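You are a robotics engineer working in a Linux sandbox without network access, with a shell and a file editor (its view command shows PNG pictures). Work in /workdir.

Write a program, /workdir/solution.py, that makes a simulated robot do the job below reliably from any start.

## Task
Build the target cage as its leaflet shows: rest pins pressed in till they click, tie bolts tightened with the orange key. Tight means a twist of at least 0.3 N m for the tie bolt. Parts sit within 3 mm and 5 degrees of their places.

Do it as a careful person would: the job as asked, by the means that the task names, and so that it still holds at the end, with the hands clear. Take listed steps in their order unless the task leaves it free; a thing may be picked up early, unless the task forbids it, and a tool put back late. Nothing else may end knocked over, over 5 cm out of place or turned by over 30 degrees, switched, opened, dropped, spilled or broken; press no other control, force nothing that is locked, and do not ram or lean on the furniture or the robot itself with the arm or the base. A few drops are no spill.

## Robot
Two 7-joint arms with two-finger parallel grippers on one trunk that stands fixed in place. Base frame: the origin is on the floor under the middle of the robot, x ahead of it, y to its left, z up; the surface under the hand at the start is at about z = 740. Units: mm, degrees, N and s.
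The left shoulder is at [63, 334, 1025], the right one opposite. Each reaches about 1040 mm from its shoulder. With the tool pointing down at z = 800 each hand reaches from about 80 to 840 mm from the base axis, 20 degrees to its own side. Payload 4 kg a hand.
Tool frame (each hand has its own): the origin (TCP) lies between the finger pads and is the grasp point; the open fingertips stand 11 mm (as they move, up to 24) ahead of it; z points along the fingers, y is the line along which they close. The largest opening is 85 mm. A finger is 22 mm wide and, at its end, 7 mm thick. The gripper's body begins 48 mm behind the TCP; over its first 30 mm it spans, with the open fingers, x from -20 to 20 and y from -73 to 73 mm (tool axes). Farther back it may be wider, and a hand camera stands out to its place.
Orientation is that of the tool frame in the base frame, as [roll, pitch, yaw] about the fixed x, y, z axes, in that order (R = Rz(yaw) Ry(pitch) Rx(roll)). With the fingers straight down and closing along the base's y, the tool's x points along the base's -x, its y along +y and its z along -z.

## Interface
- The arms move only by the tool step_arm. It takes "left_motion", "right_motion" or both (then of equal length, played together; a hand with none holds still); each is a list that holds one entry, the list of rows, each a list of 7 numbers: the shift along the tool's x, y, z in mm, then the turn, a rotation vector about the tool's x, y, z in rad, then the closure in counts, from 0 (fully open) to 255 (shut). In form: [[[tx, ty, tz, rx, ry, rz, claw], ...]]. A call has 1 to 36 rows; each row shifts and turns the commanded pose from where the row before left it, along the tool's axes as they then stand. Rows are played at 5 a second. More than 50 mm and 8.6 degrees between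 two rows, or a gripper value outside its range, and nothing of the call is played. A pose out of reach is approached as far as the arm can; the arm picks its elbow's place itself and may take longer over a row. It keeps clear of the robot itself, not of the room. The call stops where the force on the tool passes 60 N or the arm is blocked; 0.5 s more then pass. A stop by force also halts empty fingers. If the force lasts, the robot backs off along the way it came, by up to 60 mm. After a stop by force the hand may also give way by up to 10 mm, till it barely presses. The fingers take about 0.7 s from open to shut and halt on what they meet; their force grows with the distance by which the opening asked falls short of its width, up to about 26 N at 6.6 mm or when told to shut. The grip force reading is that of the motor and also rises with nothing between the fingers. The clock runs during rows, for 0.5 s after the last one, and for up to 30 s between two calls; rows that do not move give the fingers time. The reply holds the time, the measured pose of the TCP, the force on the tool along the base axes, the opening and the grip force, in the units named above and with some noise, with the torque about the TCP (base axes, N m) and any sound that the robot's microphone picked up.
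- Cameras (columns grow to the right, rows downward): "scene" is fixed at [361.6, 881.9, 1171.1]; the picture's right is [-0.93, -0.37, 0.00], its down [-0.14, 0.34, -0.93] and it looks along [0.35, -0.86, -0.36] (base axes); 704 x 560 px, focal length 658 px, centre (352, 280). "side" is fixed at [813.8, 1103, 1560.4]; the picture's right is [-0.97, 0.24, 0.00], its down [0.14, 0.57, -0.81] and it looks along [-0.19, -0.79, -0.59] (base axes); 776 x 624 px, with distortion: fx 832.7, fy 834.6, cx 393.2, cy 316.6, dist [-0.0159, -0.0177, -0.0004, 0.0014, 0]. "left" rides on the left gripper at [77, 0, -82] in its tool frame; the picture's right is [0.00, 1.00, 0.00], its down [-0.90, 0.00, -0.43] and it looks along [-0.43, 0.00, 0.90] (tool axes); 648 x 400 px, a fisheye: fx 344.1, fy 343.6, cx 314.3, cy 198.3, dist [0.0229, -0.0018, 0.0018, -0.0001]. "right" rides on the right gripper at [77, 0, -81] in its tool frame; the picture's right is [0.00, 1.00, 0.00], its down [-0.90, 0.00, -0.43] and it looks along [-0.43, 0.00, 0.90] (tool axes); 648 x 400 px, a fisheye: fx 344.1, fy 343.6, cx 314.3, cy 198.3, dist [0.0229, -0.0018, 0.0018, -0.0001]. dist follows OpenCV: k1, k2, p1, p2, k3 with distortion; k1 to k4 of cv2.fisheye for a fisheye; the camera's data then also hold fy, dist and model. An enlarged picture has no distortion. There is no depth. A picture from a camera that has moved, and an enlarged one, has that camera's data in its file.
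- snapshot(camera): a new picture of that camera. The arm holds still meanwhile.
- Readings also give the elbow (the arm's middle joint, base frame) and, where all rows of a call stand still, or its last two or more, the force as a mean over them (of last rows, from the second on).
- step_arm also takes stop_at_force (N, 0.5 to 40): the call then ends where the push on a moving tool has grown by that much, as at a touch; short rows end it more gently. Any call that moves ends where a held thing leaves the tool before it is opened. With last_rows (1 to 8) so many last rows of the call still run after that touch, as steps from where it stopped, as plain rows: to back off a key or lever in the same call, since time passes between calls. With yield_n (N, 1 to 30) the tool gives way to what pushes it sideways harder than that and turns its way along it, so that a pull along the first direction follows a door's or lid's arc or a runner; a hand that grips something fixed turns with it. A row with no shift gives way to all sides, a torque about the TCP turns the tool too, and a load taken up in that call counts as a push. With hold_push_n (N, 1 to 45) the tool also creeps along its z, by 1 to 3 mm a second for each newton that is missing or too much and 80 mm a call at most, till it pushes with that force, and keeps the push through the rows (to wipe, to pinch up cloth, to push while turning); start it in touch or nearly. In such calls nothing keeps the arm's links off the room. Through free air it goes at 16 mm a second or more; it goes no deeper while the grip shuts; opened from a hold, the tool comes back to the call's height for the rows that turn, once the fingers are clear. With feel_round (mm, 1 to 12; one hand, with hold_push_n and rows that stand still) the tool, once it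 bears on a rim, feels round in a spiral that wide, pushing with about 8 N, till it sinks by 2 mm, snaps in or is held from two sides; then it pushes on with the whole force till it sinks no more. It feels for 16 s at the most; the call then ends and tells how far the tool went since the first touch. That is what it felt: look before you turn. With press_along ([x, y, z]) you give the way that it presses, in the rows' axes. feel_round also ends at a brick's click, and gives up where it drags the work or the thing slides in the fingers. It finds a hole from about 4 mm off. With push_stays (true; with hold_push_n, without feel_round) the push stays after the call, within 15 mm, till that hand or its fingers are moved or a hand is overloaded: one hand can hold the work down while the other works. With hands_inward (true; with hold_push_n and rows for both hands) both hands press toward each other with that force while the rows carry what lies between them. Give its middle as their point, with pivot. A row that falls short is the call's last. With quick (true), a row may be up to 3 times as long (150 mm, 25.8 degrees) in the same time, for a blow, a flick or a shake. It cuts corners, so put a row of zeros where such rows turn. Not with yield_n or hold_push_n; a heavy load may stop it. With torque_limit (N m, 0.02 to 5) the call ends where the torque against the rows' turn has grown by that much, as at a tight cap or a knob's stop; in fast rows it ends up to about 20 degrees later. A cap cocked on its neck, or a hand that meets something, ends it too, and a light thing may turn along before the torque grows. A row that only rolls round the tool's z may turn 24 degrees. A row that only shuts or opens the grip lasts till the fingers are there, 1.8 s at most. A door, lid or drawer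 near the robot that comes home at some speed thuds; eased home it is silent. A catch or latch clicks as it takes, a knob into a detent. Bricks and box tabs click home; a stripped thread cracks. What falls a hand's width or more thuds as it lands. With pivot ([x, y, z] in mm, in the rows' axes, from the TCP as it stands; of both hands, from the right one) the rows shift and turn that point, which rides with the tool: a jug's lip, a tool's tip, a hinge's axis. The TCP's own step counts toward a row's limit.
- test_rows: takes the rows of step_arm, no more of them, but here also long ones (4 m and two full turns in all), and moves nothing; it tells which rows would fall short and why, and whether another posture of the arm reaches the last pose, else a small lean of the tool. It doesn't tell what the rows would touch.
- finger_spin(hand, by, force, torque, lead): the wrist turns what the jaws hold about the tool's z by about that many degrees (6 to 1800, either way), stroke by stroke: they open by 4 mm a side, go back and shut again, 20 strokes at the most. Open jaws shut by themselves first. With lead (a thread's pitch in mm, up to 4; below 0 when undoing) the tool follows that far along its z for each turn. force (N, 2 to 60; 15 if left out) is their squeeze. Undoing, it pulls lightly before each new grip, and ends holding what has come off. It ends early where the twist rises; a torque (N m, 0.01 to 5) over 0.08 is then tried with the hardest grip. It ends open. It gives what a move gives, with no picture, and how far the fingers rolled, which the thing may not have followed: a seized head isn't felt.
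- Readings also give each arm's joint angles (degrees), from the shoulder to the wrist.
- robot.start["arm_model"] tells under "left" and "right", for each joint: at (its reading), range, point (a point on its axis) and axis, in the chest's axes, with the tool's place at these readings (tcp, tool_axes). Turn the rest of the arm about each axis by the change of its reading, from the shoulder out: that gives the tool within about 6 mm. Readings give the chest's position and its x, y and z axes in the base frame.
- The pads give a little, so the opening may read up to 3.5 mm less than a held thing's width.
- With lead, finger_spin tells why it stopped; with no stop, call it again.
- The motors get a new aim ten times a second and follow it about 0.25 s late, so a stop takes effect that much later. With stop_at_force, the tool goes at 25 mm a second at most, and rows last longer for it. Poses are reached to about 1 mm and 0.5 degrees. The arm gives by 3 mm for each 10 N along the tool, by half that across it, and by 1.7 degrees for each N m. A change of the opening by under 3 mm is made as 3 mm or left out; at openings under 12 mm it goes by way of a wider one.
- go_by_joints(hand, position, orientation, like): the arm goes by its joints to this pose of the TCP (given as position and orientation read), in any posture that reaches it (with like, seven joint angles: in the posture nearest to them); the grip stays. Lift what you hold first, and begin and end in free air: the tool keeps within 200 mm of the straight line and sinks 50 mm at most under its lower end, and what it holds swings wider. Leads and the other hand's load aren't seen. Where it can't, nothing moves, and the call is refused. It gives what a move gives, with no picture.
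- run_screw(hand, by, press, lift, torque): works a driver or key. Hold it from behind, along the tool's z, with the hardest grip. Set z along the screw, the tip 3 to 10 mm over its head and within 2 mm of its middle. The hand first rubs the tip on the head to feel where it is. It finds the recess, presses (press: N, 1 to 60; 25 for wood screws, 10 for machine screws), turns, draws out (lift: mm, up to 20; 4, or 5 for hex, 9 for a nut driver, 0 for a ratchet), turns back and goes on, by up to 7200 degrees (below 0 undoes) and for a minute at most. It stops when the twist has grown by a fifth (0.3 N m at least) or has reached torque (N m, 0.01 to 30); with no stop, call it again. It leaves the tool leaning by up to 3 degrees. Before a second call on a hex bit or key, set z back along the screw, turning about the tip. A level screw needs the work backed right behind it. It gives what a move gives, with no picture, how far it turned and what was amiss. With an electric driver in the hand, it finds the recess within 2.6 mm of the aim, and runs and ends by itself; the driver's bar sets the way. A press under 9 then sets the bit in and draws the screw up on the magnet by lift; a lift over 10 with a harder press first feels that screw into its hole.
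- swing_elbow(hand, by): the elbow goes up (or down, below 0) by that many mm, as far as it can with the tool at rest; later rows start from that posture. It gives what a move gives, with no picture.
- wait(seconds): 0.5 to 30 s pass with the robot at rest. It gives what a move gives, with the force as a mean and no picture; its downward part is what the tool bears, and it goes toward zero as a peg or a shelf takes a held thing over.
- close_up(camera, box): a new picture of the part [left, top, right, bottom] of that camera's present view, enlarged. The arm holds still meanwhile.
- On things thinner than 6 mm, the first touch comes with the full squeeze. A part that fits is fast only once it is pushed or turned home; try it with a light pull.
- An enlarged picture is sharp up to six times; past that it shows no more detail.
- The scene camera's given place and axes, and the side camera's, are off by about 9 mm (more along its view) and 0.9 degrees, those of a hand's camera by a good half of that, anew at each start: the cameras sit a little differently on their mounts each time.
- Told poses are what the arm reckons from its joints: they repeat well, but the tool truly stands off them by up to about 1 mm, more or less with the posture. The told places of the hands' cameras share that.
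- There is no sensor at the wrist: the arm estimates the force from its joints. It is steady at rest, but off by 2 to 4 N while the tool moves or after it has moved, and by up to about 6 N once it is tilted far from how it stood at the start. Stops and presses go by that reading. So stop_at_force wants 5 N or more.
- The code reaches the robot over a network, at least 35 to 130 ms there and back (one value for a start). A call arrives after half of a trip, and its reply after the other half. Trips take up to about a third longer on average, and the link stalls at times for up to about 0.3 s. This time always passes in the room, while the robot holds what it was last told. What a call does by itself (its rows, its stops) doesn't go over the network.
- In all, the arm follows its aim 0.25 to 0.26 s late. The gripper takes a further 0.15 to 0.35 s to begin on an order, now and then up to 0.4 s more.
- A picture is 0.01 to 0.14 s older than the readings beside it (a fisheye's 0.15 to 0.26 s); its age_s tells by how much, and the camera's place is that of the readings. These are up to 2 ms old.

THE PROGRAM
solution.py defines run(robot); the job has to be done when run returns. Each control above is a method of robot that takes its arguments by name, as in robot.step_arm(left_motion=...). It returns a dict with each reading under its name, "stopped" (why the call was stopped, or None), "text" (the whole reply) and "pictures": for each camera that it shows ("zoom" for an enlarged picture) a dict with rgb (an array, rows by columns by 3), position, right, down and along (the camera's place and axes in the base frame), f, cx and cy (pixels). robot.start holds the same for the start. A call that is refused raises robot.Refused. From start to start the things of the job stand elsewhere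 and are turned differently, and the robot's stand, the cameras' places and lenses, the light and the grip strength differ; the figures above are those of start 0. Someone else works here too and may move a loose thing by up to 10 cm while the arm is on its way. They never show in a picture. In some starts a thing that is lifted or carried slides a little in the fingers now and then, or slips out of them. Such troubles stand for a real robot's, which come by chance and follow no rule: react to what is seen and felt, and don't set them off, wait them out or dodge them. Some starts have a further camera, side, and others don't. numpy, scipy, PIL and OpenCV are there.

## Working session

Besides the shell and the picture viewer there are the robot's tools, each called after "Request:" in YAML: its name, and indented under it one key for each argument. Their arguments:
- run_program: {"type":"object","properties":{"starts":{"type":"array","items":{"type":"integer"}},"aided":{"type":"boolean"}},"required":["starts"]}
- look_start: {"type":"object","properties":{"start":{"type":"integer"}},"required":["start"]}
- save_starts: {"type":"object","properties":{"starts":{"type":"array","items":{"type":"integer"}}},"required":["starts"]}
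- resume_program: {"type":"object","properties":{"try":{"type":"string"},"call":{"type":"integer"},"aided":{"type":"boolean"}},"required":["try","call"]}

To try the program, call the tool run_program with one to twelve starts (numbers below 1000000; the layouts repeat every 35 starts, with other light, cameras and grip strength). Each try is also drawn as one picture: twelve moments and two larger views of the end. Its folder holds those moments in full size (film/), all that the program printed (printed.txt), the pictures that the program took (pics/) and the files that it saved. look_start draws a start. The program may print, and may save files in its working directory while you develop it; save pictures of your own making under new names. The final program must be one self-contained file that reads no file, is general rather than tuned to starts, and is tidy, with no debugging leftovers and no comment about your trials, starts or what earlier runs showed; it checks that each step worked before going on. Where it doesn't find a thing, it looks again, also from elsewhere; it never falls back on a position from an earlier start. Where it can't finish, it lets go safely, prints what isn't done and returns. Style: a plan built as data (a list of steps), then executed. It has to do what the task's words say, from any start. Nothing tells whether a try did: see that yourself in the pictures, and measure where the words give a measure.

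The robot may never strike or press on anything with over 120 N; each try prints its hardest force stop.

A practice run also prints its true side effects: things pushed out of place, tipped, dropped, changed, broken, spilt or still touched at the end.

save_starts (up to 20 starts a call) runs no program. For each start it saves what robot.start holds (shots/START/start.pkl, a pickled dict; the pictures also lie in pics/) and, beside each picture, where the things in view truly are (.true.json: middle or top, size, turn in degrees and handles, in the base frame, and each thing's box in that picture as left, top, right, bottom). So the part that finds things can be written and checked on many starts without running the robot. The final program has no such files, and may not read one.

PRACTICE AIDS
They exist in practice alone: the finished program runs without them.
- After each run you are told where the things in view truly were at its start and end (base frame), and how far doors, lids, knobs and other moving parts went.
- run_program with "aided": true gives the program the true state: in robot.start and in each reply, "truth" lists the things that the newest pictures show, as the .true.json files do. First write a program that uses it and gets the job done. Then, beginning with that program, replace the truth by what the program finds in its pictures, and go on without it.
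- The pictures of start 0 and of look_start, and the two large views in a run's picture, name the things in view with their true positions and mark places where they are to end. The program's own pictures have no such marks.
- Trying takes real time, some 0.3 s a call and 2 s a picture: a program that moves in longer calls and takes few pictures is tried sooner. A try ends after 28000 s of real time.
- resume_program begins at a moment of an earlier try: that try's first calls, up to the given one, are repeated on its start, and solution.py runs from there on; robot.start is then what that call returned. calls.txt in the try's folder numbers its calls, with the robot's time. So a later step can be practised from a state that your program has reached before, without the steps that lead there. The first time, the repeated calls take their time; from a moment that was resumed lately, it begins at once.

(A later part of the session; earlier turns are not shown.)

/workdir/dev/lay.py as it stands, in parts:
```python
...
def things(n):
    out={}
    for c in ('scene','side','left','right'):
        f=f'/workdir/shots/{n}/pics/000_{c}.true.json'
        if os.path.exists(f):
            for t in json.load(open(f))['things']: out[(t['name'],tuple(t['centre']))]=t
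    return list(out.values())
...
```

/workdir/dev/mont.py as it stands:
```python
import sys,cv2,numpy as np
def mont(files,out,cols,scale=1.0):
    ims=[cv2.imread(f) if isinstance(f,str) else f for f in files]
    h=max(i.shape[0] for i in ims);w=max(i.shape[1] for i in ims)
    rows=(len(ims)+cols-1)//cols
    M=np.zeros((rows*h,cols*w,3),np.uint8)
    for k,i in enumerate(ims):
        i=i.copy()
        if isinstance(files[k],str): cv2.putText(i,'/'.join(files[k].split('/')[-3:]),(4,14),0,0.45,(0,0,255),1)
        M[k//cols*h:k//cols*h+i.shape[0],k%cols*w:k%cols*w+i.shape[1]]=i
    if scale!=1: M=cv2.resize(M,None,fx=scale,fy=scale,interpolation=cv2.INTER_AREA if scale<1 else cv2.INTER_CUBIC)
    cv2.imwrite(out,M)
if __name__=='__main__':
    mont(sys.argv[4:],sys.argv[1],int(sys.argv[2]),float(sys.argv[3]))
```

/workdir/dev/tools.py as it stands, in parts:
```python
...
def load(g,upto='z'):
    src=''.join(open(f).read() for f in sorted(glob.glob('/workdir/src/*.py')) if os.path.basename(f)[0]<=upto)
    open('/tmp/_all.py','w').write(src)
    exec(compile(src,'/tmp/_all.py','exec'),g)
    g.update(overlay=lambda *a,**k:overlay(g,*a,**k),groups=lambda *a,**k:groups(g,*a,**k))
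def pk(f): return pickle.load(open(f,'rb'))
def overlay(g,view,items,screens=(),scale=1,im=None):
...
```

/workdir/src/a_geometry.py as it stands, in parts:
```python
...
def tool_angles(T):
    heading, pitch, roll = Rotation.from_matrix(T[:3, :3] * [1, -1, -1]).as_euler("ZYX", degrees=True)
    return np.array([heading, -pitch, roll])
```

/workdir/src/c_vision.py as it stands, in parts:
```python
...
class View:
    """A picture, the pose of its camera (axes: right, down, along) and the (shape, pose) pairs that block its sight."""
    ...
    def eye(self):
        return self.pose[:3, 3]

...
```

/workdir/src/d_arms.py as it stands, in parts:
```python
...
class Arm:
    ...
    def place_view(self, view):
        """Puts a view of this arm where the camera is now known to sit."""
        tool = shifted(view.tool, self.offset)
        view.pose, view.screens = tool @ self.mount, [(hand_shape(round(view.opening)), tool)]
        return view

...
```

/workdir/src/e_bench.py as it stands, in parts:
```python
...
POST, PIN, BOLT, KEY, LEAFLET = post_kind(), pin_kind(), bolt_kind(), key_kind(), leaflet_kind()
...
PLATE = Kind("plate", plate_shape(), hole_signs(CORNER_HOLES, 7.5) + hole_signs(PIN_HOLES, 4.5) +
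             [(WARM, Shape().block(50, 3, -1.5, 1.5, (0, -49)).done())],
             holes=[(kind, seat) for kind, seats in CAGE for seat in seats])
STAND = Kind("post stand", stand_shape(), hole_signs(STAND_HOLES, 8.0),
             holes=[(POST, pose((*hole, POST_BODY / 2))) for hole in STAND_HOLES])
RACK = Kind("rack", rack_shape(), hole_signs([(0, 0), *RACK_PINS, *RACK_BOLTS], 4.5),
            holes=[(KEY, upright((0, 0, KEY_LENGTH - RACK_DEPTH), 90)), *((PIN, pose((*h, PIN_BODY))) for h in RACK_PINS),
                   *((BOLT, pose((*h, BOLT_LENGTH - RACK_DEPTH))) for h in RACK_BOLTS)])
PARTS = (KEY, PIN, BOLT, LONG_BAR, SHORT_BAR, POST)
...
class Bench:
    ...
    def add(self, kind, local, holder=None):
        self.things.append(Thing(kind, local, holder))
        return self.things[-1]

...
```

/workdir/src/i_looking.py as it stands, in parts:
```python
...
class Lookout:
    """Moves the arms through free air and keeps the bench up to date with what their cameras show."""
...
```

Request:
run_program:
  starts: [24]

```text
start 24: the program ran to its end; ended at 219 s after 70 calls; force stops 0; side effects: none; picture: runs/015_start24/film.png
truly, at the start (base frame, mm): cage base plate middle [711.0, 55.0, 747.0], turned -89.0 degrees; hexagon post middle [622.0, 187.0, 770.0], turned -6.0 degrees; hexagon post middle [690.0, 188.0, 770.0], turned -179.0 degrees; hexagon post middle [529.0, 335.0, 770.0], turned 134.0 degrees; hexagon post middle [846.0, 358.0, 770.0], turned 135.0 degrees; hexagon post middle [842.0, 258.0, 751.0], turned -72.0 degrees; hexagon post middle [817.0, -28.0, 770.0], turned 16.0 degrees; hexagon post middle [756.0, 180.0, 756.0], turned -1.0 degrees; hexagon post middle [684.0, 352.0, 751.0], turned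 -37.0 degrees; long cage bar middle [511.0, 44.0, 748.0], turned -91.0 degrees; short cage bar middle [626.0, 2.0, 748.0], turned -90.0 degrees; long cage bar middle [569.0, 23.0, 748.0], turned -81.0 degrees; short cage bar middle [504.0, 205.0, 748.0], turned 2.0 degrees; tie bolt middle [651.0, -121.0, 814.0], turned -87.0 degrees; tie bolt middle [655.0, -185.0, 814.0], turned -87.0 degrees; tie bolt middle [711.0, -117.0, 814.0], turned -87.0 degrees
truly, at the end (base frame, mm): cage base plate middle [711.0, 55.0, 747.0], turned -89.0 degrees; hexagon post middle [622.0, 187.0, 770.0], turned -6.0 degrees; hexagon post middle [690.0, 188.0, 770.0], turned -179.0 degrees; hexagon post middle [529.0, 335.0, 770.0], turned 134.0 degrees; hexagon post middle [846.0, 358.0, 770.0], turned 135.0 degrees; hexagon post middle [842.0, 258.0, 751.0], turned -72.0 degrees; hexagon post middle [817.0, -28.0, 770.0], turned 16.0 degrees; hexagon post middle [756.0, 180.0, 756.0], turned -1.0 degrees; hexagon post middle [684.0, 352.0, 751.0], turned -37.0 degrees; long cage bar middle [511.0, 44.0, 748.0], turned -91.0 degrees; short cage bar middle [626.0, 2.0, 748.0], turned -90.0 degrees; long cage bar middle [569.0, 23.0, 748.0], turned -81.0 degrees; short cage bar middle [504.0, 205.0, 748.0], turned 2.0 degrees; tie bolt middle [651.0, -121.0, 814.0], turned -87.0 degrees; tie bolt middle [655.0, -185.0, 814.0], turned -87.0 degrees; tie bolt middle [711.0, -117.0, 814.0], turned -87.0 degrees
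[  79|   6] seat right 2 [7.4, -1.3, -0.2] [0.01, 0.36, -0.05] plate [711.7, 53.7, 749.7] -89.6 0.01 off [0.0, 0.0, 0.0]
[  79|   6] seat left 3 [2.1, -1.6, -3.0] [0.05, 0.04, -0.04] plate [710.3, 54.4, 754.3] -89.1 0.05 off [1.4, -0.7, -4.6]
[  98|  25] review 10 False {'rack': 1, 'key': 1, 'rest pin': 3, 'tie bolt': 4, 'post': 2}
[ 151|  78] review 10 True {'rack': 1, 'key': 1, 'rest pin': 3, 'tie bolt': 3, 'post': 2}
[ 255| 129] review 13 True {'rack': 1, 'key': 1, 'rest pin': 3, 'tie bolt': 3}
[ 348| 167] review 16 True {'rest pin': 1, 'tie bolt': 3}
[ 425| 204] review 19 True {'rest pin': 1, 'tie bolt': 2}
[ 479| 225] review 20 True {'tie bolt': 2}
[ 479| 225] TROUBLE not to be found: tie bolt
[ 479| 225] end 218.4 20
```

```bash
cd /workdir/dev && cat > rep.py <<'E'
from tools import *
import lay
load(globals(),'y')
import json,types,time
from PIL import Image
def pic(f):
    d=json.load(open(f[:-4]+'.json')); d['rgb']=np.array(Image.open(f).convert('RGB')); return d
KINDS={k.name:k for k in (PLATE,RACK,STAND,LEAFLET,*PARTS)}
class Run:
    def __init__(s,d,name='bench.pkl'):
        s.d=glob.glob(f'/workdir/runs/{d}*')[0]; s.n=int(s.d.split('start')[1]); s.D=pk(s.d+'/'+name)
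        s.files=[f for f in sorted(glob.glob(s.d+'/pics/*.png'),key=lambda f:int(os.path.basename(f).split('_')[0])) if not os.path.basename(f).startswith('000')]
        st=pk(f'/workdir/shots/{s.n%35}/start.pkl'); s.L=Lookout(types.SimpleNamespace(start=st)); s.arms={a.name:a for a in s.L.arms}
        for a in s.L.arms: d=s.D['arms'][a.name]; a.mount,a.offset,a.told_mount=d['mount'],d['offset'],d['told']
        s.L.outward=s.D['outward']; s.L.usable=[s.arms[n] for n in s.D['usable']]; s.b=s.L.bench; s.b.table=s.D['table']
        for k,T,h in s.D['things']: s.b.add(KINDS[k],T)
        for t,(k,T,h) in zip(s.b.things,s.D['things']): t.holder=None if h is None else s.b.things[h]
    def view(s,k):
        name,tool,op,_=s.D['views'][k]; v=View(pic(s.files[k])); v.tool,v.opening,v.arm=tool,op,s.arms[name]; return v.arm.place_view(v)
E
cat > t9.py <<'E'
from rep import *
r=Run('015'); V=[r.view(k) for k in range(10)]
for v in V: print(v.arm.name,v.eye.round(),tool_angles(v.tool).round())
mont([overlay(v,[t.body for t in r.b.things]) for v in V],'../v/a.png',3,.9)
E
python t9.py
```

```text
right [ 521. -124. 1078.] [26. 25.  0.]
right [ 668. -137. 1078.] [-29.  25.  -0.]
right [ 654.  -36. 1061.] [27. 50.  0.]
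right [ 689.  -65. 1069.] [78. 45. -0.]
left [ 575.   57. 1077.] [28. 20.  0.]
left [ 477.  228. 1076.] [-14.  25.   0.]
left [ 690.  256. 1067.] [-84.  45.  -0.]
left [ 729.  281. 1067.] [-5. 45.  0.]
left [ 663.  271. 1075.] [42. 25.  0.]
left [ 616.  110. 1078.] [-71.  15.  -0.]
```

View /workdir/v/a.png

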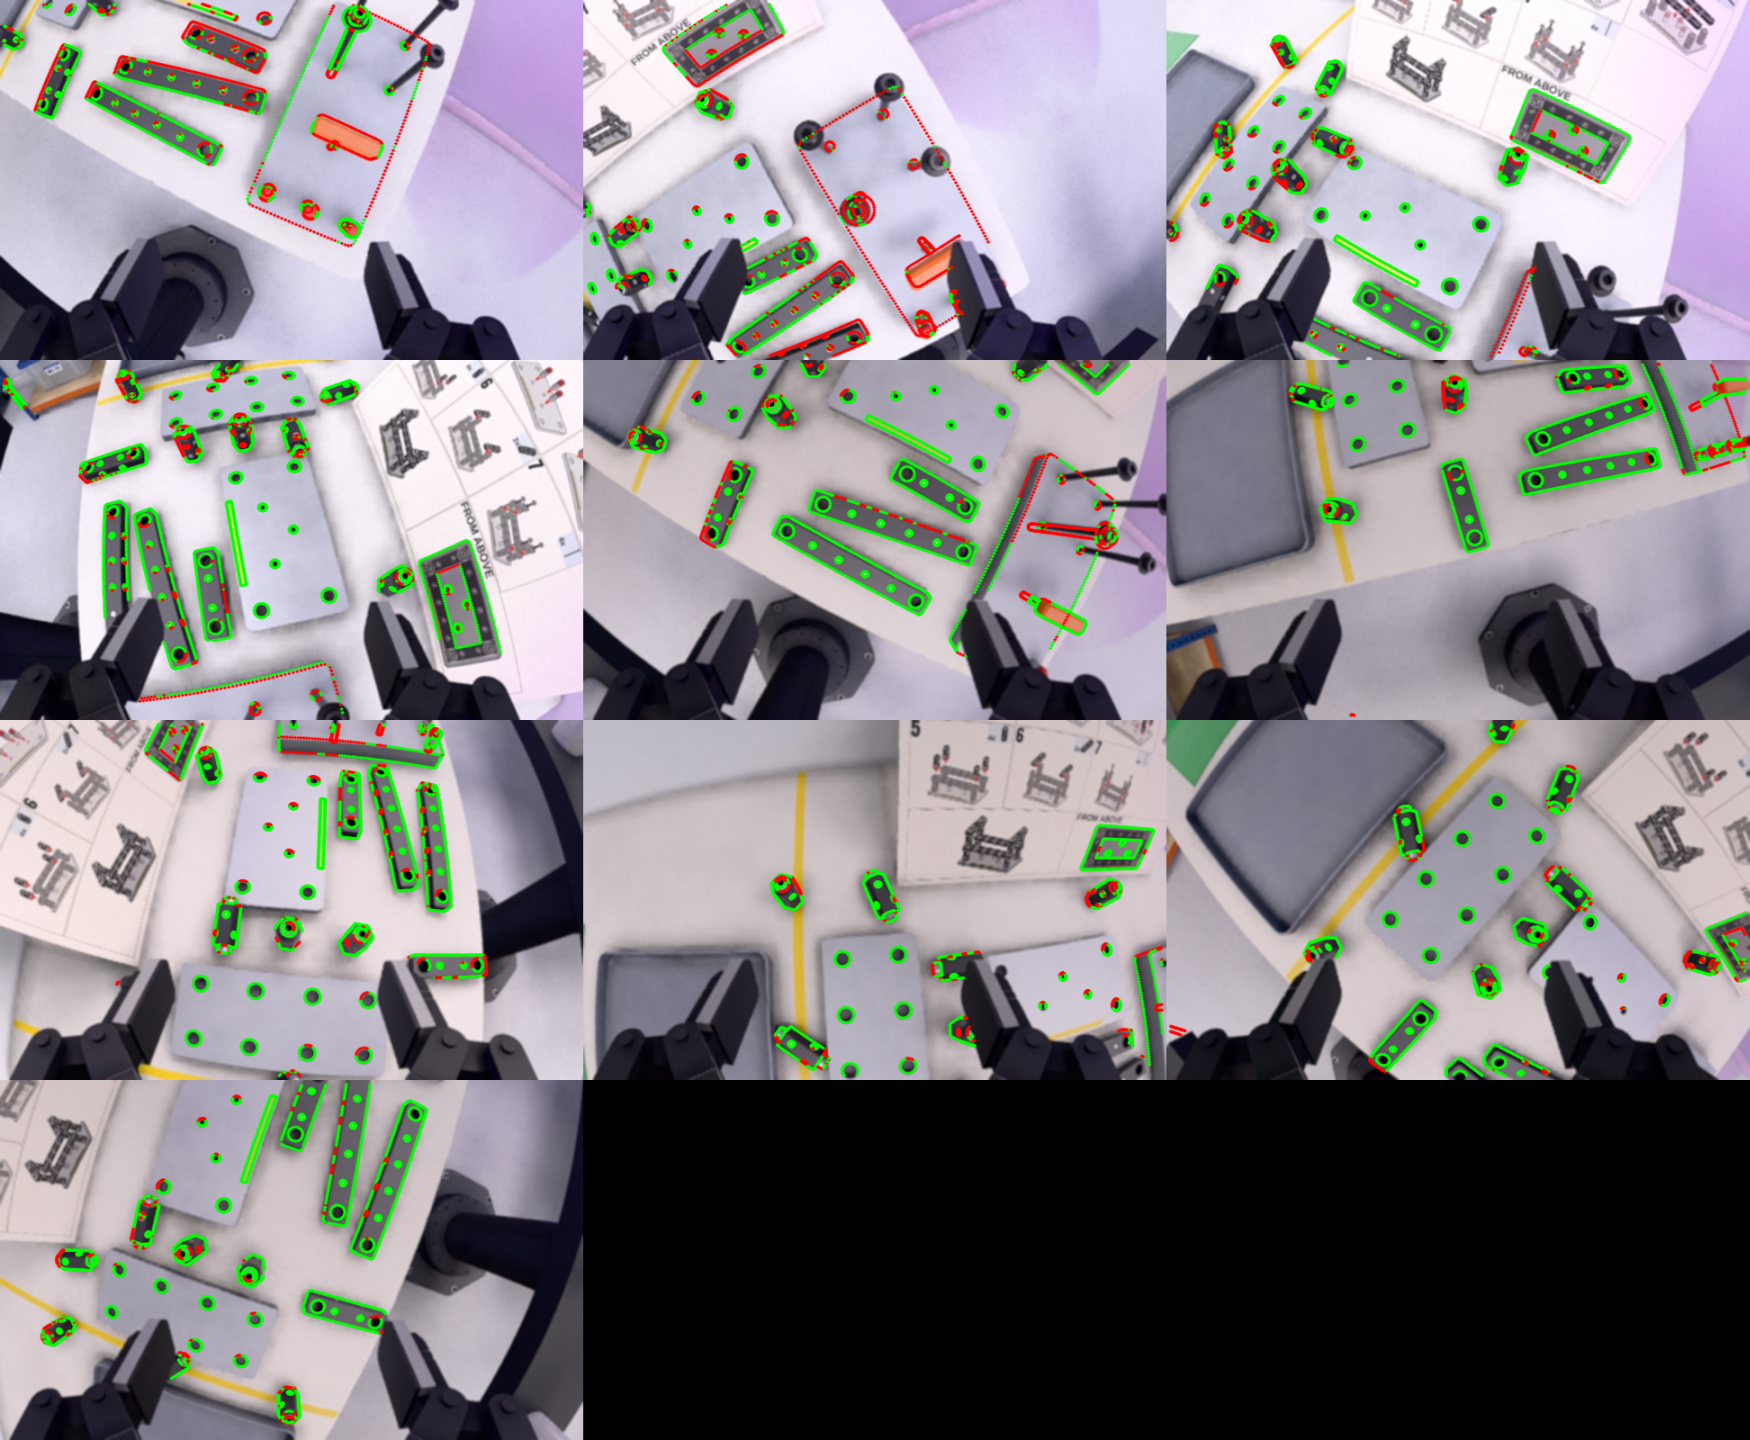

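```bash
cd /workdir && ls -la . src dev && wc -l src/*.py && cat src/a_geometry.py src/b_shapes.py
```

```text
.:
total 116
drwxr-xr-x  9 agent agent  4096 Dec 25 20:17 .
drwxr-xr-x 22 root  root   4096 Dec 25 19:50 ..
drwxr-xr-x  3 agent agent  4096 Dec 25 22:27 dev
drwxr-xr-x  2 agent agent  4096 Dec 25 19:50 pics
drwxr-xr-x 29 agent agent  4096 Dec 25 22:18 runs
drwxr-xr-x 37 agent agent  4096 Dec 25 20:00 shots
-rw-r--r--  1 agent agent 81137 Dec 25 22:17 solution.py
drwxr-xr-x  2 agent agent  4096 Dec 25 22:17 src
drwxr-xr-x  3 agent agent  4096 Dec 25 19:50 start0
drwxr-xr-x  2 agent agent  4096 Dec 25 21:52 v

dev:
total 180
drwxr-xr-x 3 agent agent  4096 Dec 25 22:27 .
drwxr-xr-x 9 agent agent  4096 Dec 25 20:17 ..
-rw-r--r-- 1 agent agent   450 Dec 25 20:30 C7.pkl
-rw-r--r-- 1 agent agent  3142 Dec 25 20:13 ba0.py
-rw-r--r-- 1 agent agent 23000 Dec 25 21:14 base_old.py
-rw-r--r-- 1 agent agent  2712 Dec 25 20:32 e1.py
-rw-r--r-- 1 agent agent  1826 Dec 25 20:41 e2.py
-rw-r--r-- 1 agent agent  1695 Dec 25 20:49 e3.py
-rw-r--r-- 1 agent agent  1514 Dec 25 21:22 e4.py
-rw-r--r-- 1 agent agent  2045 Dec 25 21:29 e5.py
-rw-r--r-- 1 agent agent  1092 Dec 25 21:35 e6.py
-rw-r--r-- 1 agent agent  3384 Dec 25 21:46 e7.py
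-rw-r--r-- 1 agent agent   169 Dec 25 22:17 e8.py
-rw-r--r-- 1 agent agent   790 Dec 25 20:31 grip.py
-rw-r--r-- 1 agent agent  1162 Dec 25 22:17 hook.py
-rw-r--r-- 1 agent agent  1313 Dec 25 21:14 lay.py
-rw-r--r-- 1 agent agent  3242 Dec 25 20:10 lib0.py
-rw-r--r-- 1 agent agent  5377 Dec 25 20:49 lib1.py
-rw-r--r-- 1 agent agent  3534 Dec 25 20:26 meas.py
-rw-r--r-- 1 agent agent  1802 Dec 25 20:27 meas2.py
-rw-r--r-- 1 agent agent  3041 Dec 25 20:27 meas3.py
-rw-r--r-- 1 agent agent  1289 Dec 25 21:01 meas4.py
-rw-r--r-- 1 agent agent  2317 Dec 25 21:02 meas5.py
-rw-r--r-- 1 agent agent   975 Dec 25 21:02 meas6.py
-rw-r--r-- 1 agent agent  1180 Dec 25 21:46 mock0.py
-rw-r--r-- 1 agent agent   744 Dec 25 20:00 mont.py
-rw-r--r-- 1 agent agent   268 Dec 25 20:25 pm.py
-rw-r--r-- 1 agent agent  1264 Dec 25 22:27 rep.py
drwxr-xr-x 2 agent agent  4096 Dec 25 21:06 src_old
-rw-r--r-- 1 agent agent  1259 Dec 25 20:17 t1.py
-rw-r--r-- 1 agent agent   863 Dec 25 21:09 t2.py
-rw-r--r-- 1 agent agent   870 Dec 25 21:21 t3.py
-rw-r--r-- 1 agent agent  1530 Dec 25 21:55 t4.py
-rw-r--r-- 1 agent agent  2596 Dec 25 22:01 t5.py
-rw-r--r-- 1 agent agent  1726 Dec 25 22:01 t6.py
-rw-r--r-- 1 agent agent  1474 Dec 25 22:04 t7.py
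-rw-r--r-- 1 agent agent   836 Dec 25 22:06 t8.py
-rw-r--r-- 1 agent agent   214 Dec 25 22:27 t9.py
-rw-r--r-- 1 agent agent  1577 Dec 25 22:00 tools.py

src:
total 104
drwxr-xr-x 2 agent agent  4096 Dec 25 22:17 .
drwxr-xr-x 9 agent agent  4096 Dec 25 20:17 ..
-rw-r--r-- 1 agent agent  3077 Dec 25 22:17 a_geometry.py
-rw-r--r-- 1 agent agent 11438 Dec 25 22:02 b_shapes.py
-rw-r--r-- 1 agent agent 16913 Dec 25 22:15 c_vision.py
-rw-r--r-- 1 agent agent  8182 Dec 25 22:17 d_arms.py
-rw-r--r-- 1 agent agent 10332 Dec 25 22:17 e_bench.py
-rw-r--r-- 1 agent agent  4280 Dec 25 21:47 f_routes.py
-rw-r--r-- 1 agent agent  8024 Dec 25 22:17 g_search.py
-rw-r--r-- 1 agent agent  8504 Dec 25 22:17 h_moves.py
-rw-r--r-- 1 agent agent  9056 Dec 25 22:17 i_looking.py
  121 src/a_geometry.py
  223 src/b_shapes.py
  314 src/c_vision.py
  157 src/d_arms.py
  230 src/e_bench.py
   80 src/f_routes.py
  160 src/g_search.py
  170 src/h_moves.py
  164 src/i_looking.py
 1619 total
"""Builds the target cage: rest pins, two storeys of posts and bars, tie bolts.

All lengths are mm and all angles degrees, unless a name says otherwise. Poses are 4 x 4 matrices in the base frame.
"""
import functools
import heapq
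import itertools
from dataclasses import dataclass, field

import cv2
import numpy as np
from scipy.spatial import ConvexHull
from scipy.spatial.transform import Rotation

UP = np.array([0.0, 0.0, 1.0])


class Trouble(Exception):
    """A step did not work out."""


# ---------------------------------------------------------------- geometry

def unit(v):
    v = np.asarray(v, float)
    return v / np.maximum(np.linalg.norm(v, axis=-1, keepdims=True), 1e-12)


def wrap(angle, period=360.0):
    return (angle + period / 2) % period - period / 2


def azimuth(v):
    v = np.asarray(v)
    return np.degrees(np.arctan2(v[..., 1], v[..., 0]))


def level(angle):
    """The level unit vector with this azimuth."""
    a = np.radians(angle)
    return np.stack([np.cos(a), np.sin(a), np.zeros_like(a)], -1)


def pose(position=(0, 0, 0), axes=None):
    T = np.eye(4)
    T[:3, 3] = position
    if axes is not None:
        T[:3, :3] = axes
    return T


def turn(axis, angle):
    return pose(axes=Rotation.from_euler(axis, angle, degrees=True).as_matrix())


def upright(position, yaw=0.0):
    return pose(position) @ turn("z", yaw)


def inverse(T):
    return pose(-T[:3, :3].T @ T[:3, 3], T[:3, :3].T)


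def carry(T, points):
    return np.asarray(points, float) @ T[:3, :3].T + T[:3, 3]


def shifted(T, by):
    return pose(by) @ T


def raised(T, by):
    return shifted(T, UP * by)


def twisted(T, twist):
    """T shifted by twist[:3] and turned about its own origin by the rotation vector twist[3:] (base axes, rad)."""
    return pose(T[:3, 3] + twist[:3], Rotation.from_rotvec(twist[3:]).as_matrix() @ T[:3, :3])


def twist_between(A, B):
    return np.r_[B[:3, 3] - A[:3, 3], Rotation.from_matrix(B[:3, :3] @ A[:3, :3].T).as_rotvec()]


def distance(A, B):
    return float(np.linalg.norm(A[:3, 3] - B[:3, 3]))


def angle_between(a, b):
    return np.degrees(np.arccos(np.clip(np.sum(unit(a) * unit(b), -1), -1, 1)))


def lean(T):
    return float(angle_between(T[:3, 2], UP))


def off_plumb(T):
    return min(lean(T), 180 - lean(T))


def yaw_of(T):
    return float(azimuth(T[:3, 0]))


def aligned(T, direction):
    """T turned the shortest way about its origin so that its z points along direction."""
    axis = np.cross(T[:3, 2], unit(direction))
    return twisted(T, np.r_[0, 0, 0, unit(axis) * np.radians(angle_between(T[:3, 2], direction))])


def tool_pose(position, heading, tilt=0.0, roll=0.0):
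    """Fingers down with the camera toward heading; tilt leans the wrist away from the camera's side."""
    axes = Rotation.from_euler("ZYX", [heading, -tilt, roll], degrees=True).as_matrix() * [1, -1, -1]
    return pose(position, axes)


def tool_angles(T):
    heading, pitch, roll = Rotation.from_matrix(T[:3, :3] * [1, -1, -1]).as_euler("ZYX", degrees=True)
    return np.array([heading, -pitch, roll])


# ---------------------------------------------------------------- shapes of the things

GREY, WARM = 0, 1
DARK, LIGHT, EITHER = 1, -1, 0


def circle(radius, sides=24):
    return radius * level(np.arange(sides) * 360.0 / sides)[:, :2]


def rectangle(half_x, half_y, corner=0.0):
    if not corner:
        return np.array([(half_x, half_y), (-half_x, half_y), (-half_x, -half_y), (half_x, -half_y)], float)
    centres = rectangle(half_x - corner, half_y - corner)
    return np.vstack([c + corner * level(90.0 * k + np.linspace(0, 90, 4))[:, :2] for k, c in enumerate(centres)])


class Shape:
    """Convex solids (they hide things and stand in the way) and the edges that a picture may show of them.

    An edge has a channel (GREY or WARM) and a tone: whether the thing is DARK or LIGHT in it beside what surrounds it.
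    """

    def __init__(self, spacing=1.5):
        self.spacing, self.solids, self.rings, self.rows = spacing, [], [], []

    def edge(self, a, b, face_1, face_2, outward, channel, tone, outline_only, group):
        count = max(1, round(np.linalg.norm(b - a) / self.spacing))
        for s in (np.arange(count) + 0.5) / count:
            self.rows.append(np.r_[a + s * (b - a), unit(b - a), face_1, face_2, outward, channel, tone, outline_only, group])

    def loft(self, sections, tone=None, channel=GREY, rims=(), centre=(0, 0), group=0):
        """A solid through the sections (z, outline); rims lists those whose edge shows even inside the outline."""
        rings = [np.c_[outline + centre, np.full(len(outline), z)] for z, outline in sections]
        self.solids.append(np.unique(np.round(ConvexHull(np.vstack(rings)).equations, 5), axis=0))
        self.rings.append(np.array(rings))
        if tone is None:
            return self
        sides = len(rings[0])
        faces = [np.tile(-UP, (sides, 1))]
        faces += [unit(np.cross(np.roll(a, -1, 0) - a, b - a)) for a, b in zip(rings, rings[1:])]
        faces += [np.tile(UP, (sides, 1))]
        for i, ring in enumerate(rings):
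            for k in range(sides):
                a, b = faces[i][k], faces[i + 1][k]
                self.edge(ring[k], ring[(k + 1) % sides], a, b, unit(a + b), channel, tone, i not in rims, group + 1 + i)
                if i + 1 < len(rings):
                    a, b = faces[i + 1][k - 1], faces[i + 1][k]
                    self.edge(ring[k], rings[i + 1][k], a, b, unit(a + b), channel, tone, True, group)
        return self

    def lathe(self, profile, tone=None, channel=GREY, rims=(), group=0):
        return self.loft([(z, circle(r)) for z, r in profile], tone, channel, rims, group=group)

    def block(self, half_x, half_y, low, high, centre=(0, 0)):
        return self.loft([(low, rectangle(half_x, half_y)), (high, rectangle(half_x, half_y))], centre=centre)

    def mark(self, centre, normal, outline, tone, channel=GREY, group=0):
        """A flat figure on a face: a hole, a dot, a stripe."""
        ring = carry(aligned(pose(centre), normal) if normal[2] > -0.99 else pose(centre) @ turn("x", 180),
                     np.c_[outline, np.zeros(len(outline))])
        for a, b in zip(ring, np.roll(ring, -1, 0)):
            self.edge(a, b, normal, normal, unit(np.cross(b - a, normal)), channel, tone, False, group)
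        return self

    def done(self):
        rows = np.array(self.rows).reshape(-1, 19)
        self.point, self.tangent, self.face_1, self.face_2, self.outward = (rows[:, k:k + 3] for k in range(0, 15, 3))
        self.channel, self.tone, self.outline_only, self.group = rows[:, 15:].T.astype(int)
        self.corners = [rings.reshape(-1, 3) for rings in self.rings]
        self.hull = np.vstack(self.corners)
        self.middles = np.array([corners.mean(0) for corners in self.corners])
        self.radii = np.array([np.linalg.norm(c - middle, axis=1).max() for c, middle in zip(self.corners, self.middles)])
        return self

    def add(self, other, T):
        """Takes in a finished shape at this pose."""
        for planes, rings in zip(other.solids, other.rings):
            self.solids.append(planes @ inverse(T))
            self.rings.append(carry(T, rings))
        vectors = [v @ T[:3, :3].T for v in (other.tangent, other.face_1, other.face_2, other.outward)]
        self.rows.extend(np.column_stack([carry(T, other.point), *vectors, other.channel, other.tone, other.outline_only,
                                          other.group]))
        return self

    @functools.lru_cache(None)
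    def skin(self, spacing):
        """Points all over the solids' surfaces, their corners among them."""
        points = []
        for rings in self.rings:
            rings = np.array([np.broadcast_to(rings[0].mean(0), rings[0].shape), *rings,
                              np.broadcast_to(rings[-1].mean(0), rings[0].shape)])
            for a, b in zip(rings, rings[1:]):
                for ring in np.linspace(a, b, 2 + int(np.linalg.norm(b - a, axis=1).max() / spacing)):
                    for p, q in zip(ring, np.roll(ring, -1, 0)):
                        points.append(np.linspace(p, q, 1 + int(np.linalg.norm(q - p) / spacing), endpoint=False))
        points = np.vstack(points)
        return np.vstack([self.hull, points[np.unique(np.round(points / spacing), axis=0, return_index=True)[1]]])


MARKS = 90
PLATE_THICKNESS, STAND_THICKNESS, RACK_THICKNESS = 14.0, 12.0, 30.0
CORNER_HOLES = [(-80.0, -36.0), (80.0, -36.0), (80.0, 36.0), (-80.0, 36.0)]
PIN_HOLES = [(-34.0, -12.0), (34.0, -12.0), (0.0, 16.0)]
STAND_HOLES = [(x, y) for x in (-87.0, -29.0, 29.0, 87.0) for y in (-29.0, 29.0)]
RACK_PINS = [(-70.0, -44.0), (-70.0, 0.0), (-70.0, 44.0)]
RACK_BOLTS = [(x, y) for x in (80.0, 140.0) for y in (-32.0, 32.0)]
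RACK_DEPTH = 26.0
POST_BODY, SPIGOT, BAR_HEIGHT = 45.0, 7.0, 16.0
PIN_BODY, PIN_STEM = 33.0, 10.0
BOLT_HEAD, BOLT_WASHER, BOLT_LENGTH = 8.0, 9.8, 141.0
KEY_LENGTH = 85.5
DOT = 3.15
DRAWING = pose((0, 0, 2)) @ turn("x", 60) @ pose((101, 50.3, 0))
DRAWN_PINS = carry(DRAWING, [(0.62 * x, 0.62 * y, 0) for x, y in PIN_HOLES])


def plate_shape():
    """Origin in the middle of the top face, as with the stand."""
    shape = Shape().loft([(-PLATE_THICKNESS, rectangle(100, 55, 8)), (0, rectangle(100, 55, 8))])
    for hole in CORNER_HOLES:
        shape.mark((*hole, 0), UP, circle(7.5, 32), DARK, group=MARKS)
    for hole in PIN_HOLES:
        shape.mark((*hole, 0), UP, circle(4.42), DARK, group=MARKS)
    return shape.mark((0, -49, 0.1), UP, rectangle(50, 2.95), LIGHT, WARM).done()


def stand_shape():
    shape = Shape(3.0).loft([(-STAND_THICKNESS, rectangle(111, 52, 6)), (0, rectangle(111, 52, 6))])
    for hole in STAND_HOLES:
        shape.mark((*hole, 0), UP, circle(8.0), DARK, group=MARKS)
    return shape.done()


def rack_shape():
    """Origin on the top face, at the key's hole."""
    outline = rectangle(125, 60, 6) + (35, 0)
    shape = Shape(4.0).loft([(-RACK_THICKNESS, outline), (0, outline)], EITHER, rims=(1,))
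    for hole, radius in [((0, 0), 4.1), *((h, 4.9) for h in RACK_PINS), *((h, 4.75) for h in RACK_BOLTS)]:
        shape.mark((*hole, 0), UP, circle(radius, 16), DARK, group=MARKS)
    return shape.done()


def leaflet_shape():
    """Origin on the table under the middle of the lower edge, y toward the back; known by its view from above."""
    shape = Shape(3.0).loft([(0, rectangle(212, 80) + (0, 79.5)), (266, rectangle(212, 4) + (0, 157))])
    shape.mark(DRAWING[:3, 3], DRAWING[:3, 2], rectangle(62, 34, 5), DARK)
    shape.mark(DRAWING[:3, 3], DRAWING[:3, 2], rectangle(42, 15), LIGHT)
    for dot in DRAWN_PINS:
        shape.mark(dot, DRAWING[:3, 2], circle(4.7), LIGHT, WARM, MARKS)
    return shape.done()


def post_shape():
    """Origin in the middle, z along the post, x through a corner of the hexagon."""
    shoulder, end = POST_BODY / 2, POST_BODY / 2 + SPIGOT
    shape = Shape().loft([(0.4 - shoulder, circle(12.69, 6)), (shoulder - 0.4, circle(12.69, 6))], DARK)
    shape.lathe([(shoulder - 0.4, 7.0), (end - 1.1, 7.0), (end, 5.9)], EITHER, group=10)
    shape.lathe([(-end, 5.9), (1.1 - end, 7.0), (0.4 - shoulder, 7.0)], EITHER, group=20)
    for k in range(6):
        normal = level(30.0 + 60 * k)
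        shape.mark(normal * 11.2 - UP * 10 * (-1) ** k, normal, circle(DOT, 16), LIGHT, group=MARKS)
    for side in (1, -1):
        shape.mark(UP * side * end, UP * side, circle(4.7), DARK, group=MARKS + 1)
    return shape.done()


def bar_shape(half_span, dots):
    """Origin in the middle, x along the bar, z along its holes."""
    outline, half = rectangle(half_span + 13, 12, 3), BAR_HEIGHT / 2
    shape = Shape(2.0).loft([(-half, outline), (half, outline)], DARK)
    for x in dots:
        for normal, depth in ((UP, half + 0.3), (level(90.0), 12.2), (level(-90.0), 12.2)):
            shape.mark((x, 0, 0) + normal * depth, normal, circle(DOT, 16), LIGHT, group=MARKS)
    for x, side in itertools.product((-half_span, half_span), (1, -1)):
        shape.mark((x, 0, side * half), UP * side, circle(7.75), EITHER, group=30)
    return shape.done()


def pin_shape():
    """Origin on top of the red cap."""
    shape = Shape(1.0).lathe([(-PIN_BODY, 6.9), (-11, 6.9)], EITHER)
    shape.lathe([(-11, 7.25), (-3.5, 7.25), (-1, 6.0), (0, 3.5)], LIGHT, WARM, rims=(0,), group=MARKS)
    return shape.lathe([(-PIN_BODY - PIN_STEM, 3.0), (1 - PIN_BODY - PIN_STEM, 4.0), (-PIN_BODY, 4.0)], EITHER, group=10).done()


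def bolt_shape():
    """Origin on top of the head."""
    shape = Shape().lathe([(-BOLT_LENGTH, 3.2), (0.8 - BOLT_LENGTH, 3.85), (-BOLT_WASHER, 3.85)], DARK)
    shape.lathe([(-BOLT_WASHER, 10.45), (-BOLT_HEAD, 10.45)], DARK, group=MARKS)
    shape.lathe([(-BOLT_HEAD, 6.5), (-0.5, 6.5), (0, 6.0)], EITHER, group=20)
    return shape.mark((0, 0, 0), UP, circle(3.65), DARK, group=30).done()


def key_shape():
    """Origin in the middle of the handle, x along it."""
    wide, narrow = rectangle(29.8, 7.85, 5), rectangle(27.05, 5.1, 2.3)
    shape = Shape().loft([(-10.5, narrow), (-7.2, wide), (7.2, wide), (10.5, narrow)], LIGHT, WARM, group=MARKS)
    return shape.lathe([(-KEY_LENGTH, 3.25), (-10.5, 3.25)], EITHER).done()


def finger_tip(opening):
    """How far the fingertips stand ahead of the TCP."""
    return np.sqrt(57.15 ** 2 - (opening / 2 - 4.7) ** 2) - 32.7


@functools.lru_cache(None)
def hand_shape(opening, closed=None):
    """The hand up to the wrist, in the tool frame; with closed, all that the fingers sweep between the two openings."""
    inner = opening if closed is None else closed
    y, shut, tip, back = opening / 2, inner / 2, finger_tip(inner), finger_tip(opening)
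    shape = Shape()
    for side in (1, -1):
        def strip(half_x, low, high):
            return rectangle(half_x, (high - low) / 2) + (0, side * (high + low) / 2)
        shape.loft([(back - 38, strip(11, shut, y + 7)), (tip, strip(11, shut, y + 7))])
        shape.loft([(back - 38, strip(9, y + 7, y + 14)), (tip - 5, strip(9, y + 7, y + 14))])
        shape.loft([(-66, strip(20, 8, 64 + y / 4)), (back - 43, strip(15, shut - 1, y + 32)),
                    (back - 35, strip(14, shut, y + 14))])
    shape.loft([(-108, rectangle(36, 62)), (-70, rectangle(21, 66 + y / 5)), (-48, rectangle(20, 20))])
    shape.loft([(-330, circle(47, 12)), (-105, circle(45, 12))])
    shape.block(24, 24, -120, -78, (79, 0)).block(13, 22, -140, -92, (-51, 0)).block(26, 47, -185, -138, (66, 0))
    return shape.done()
```

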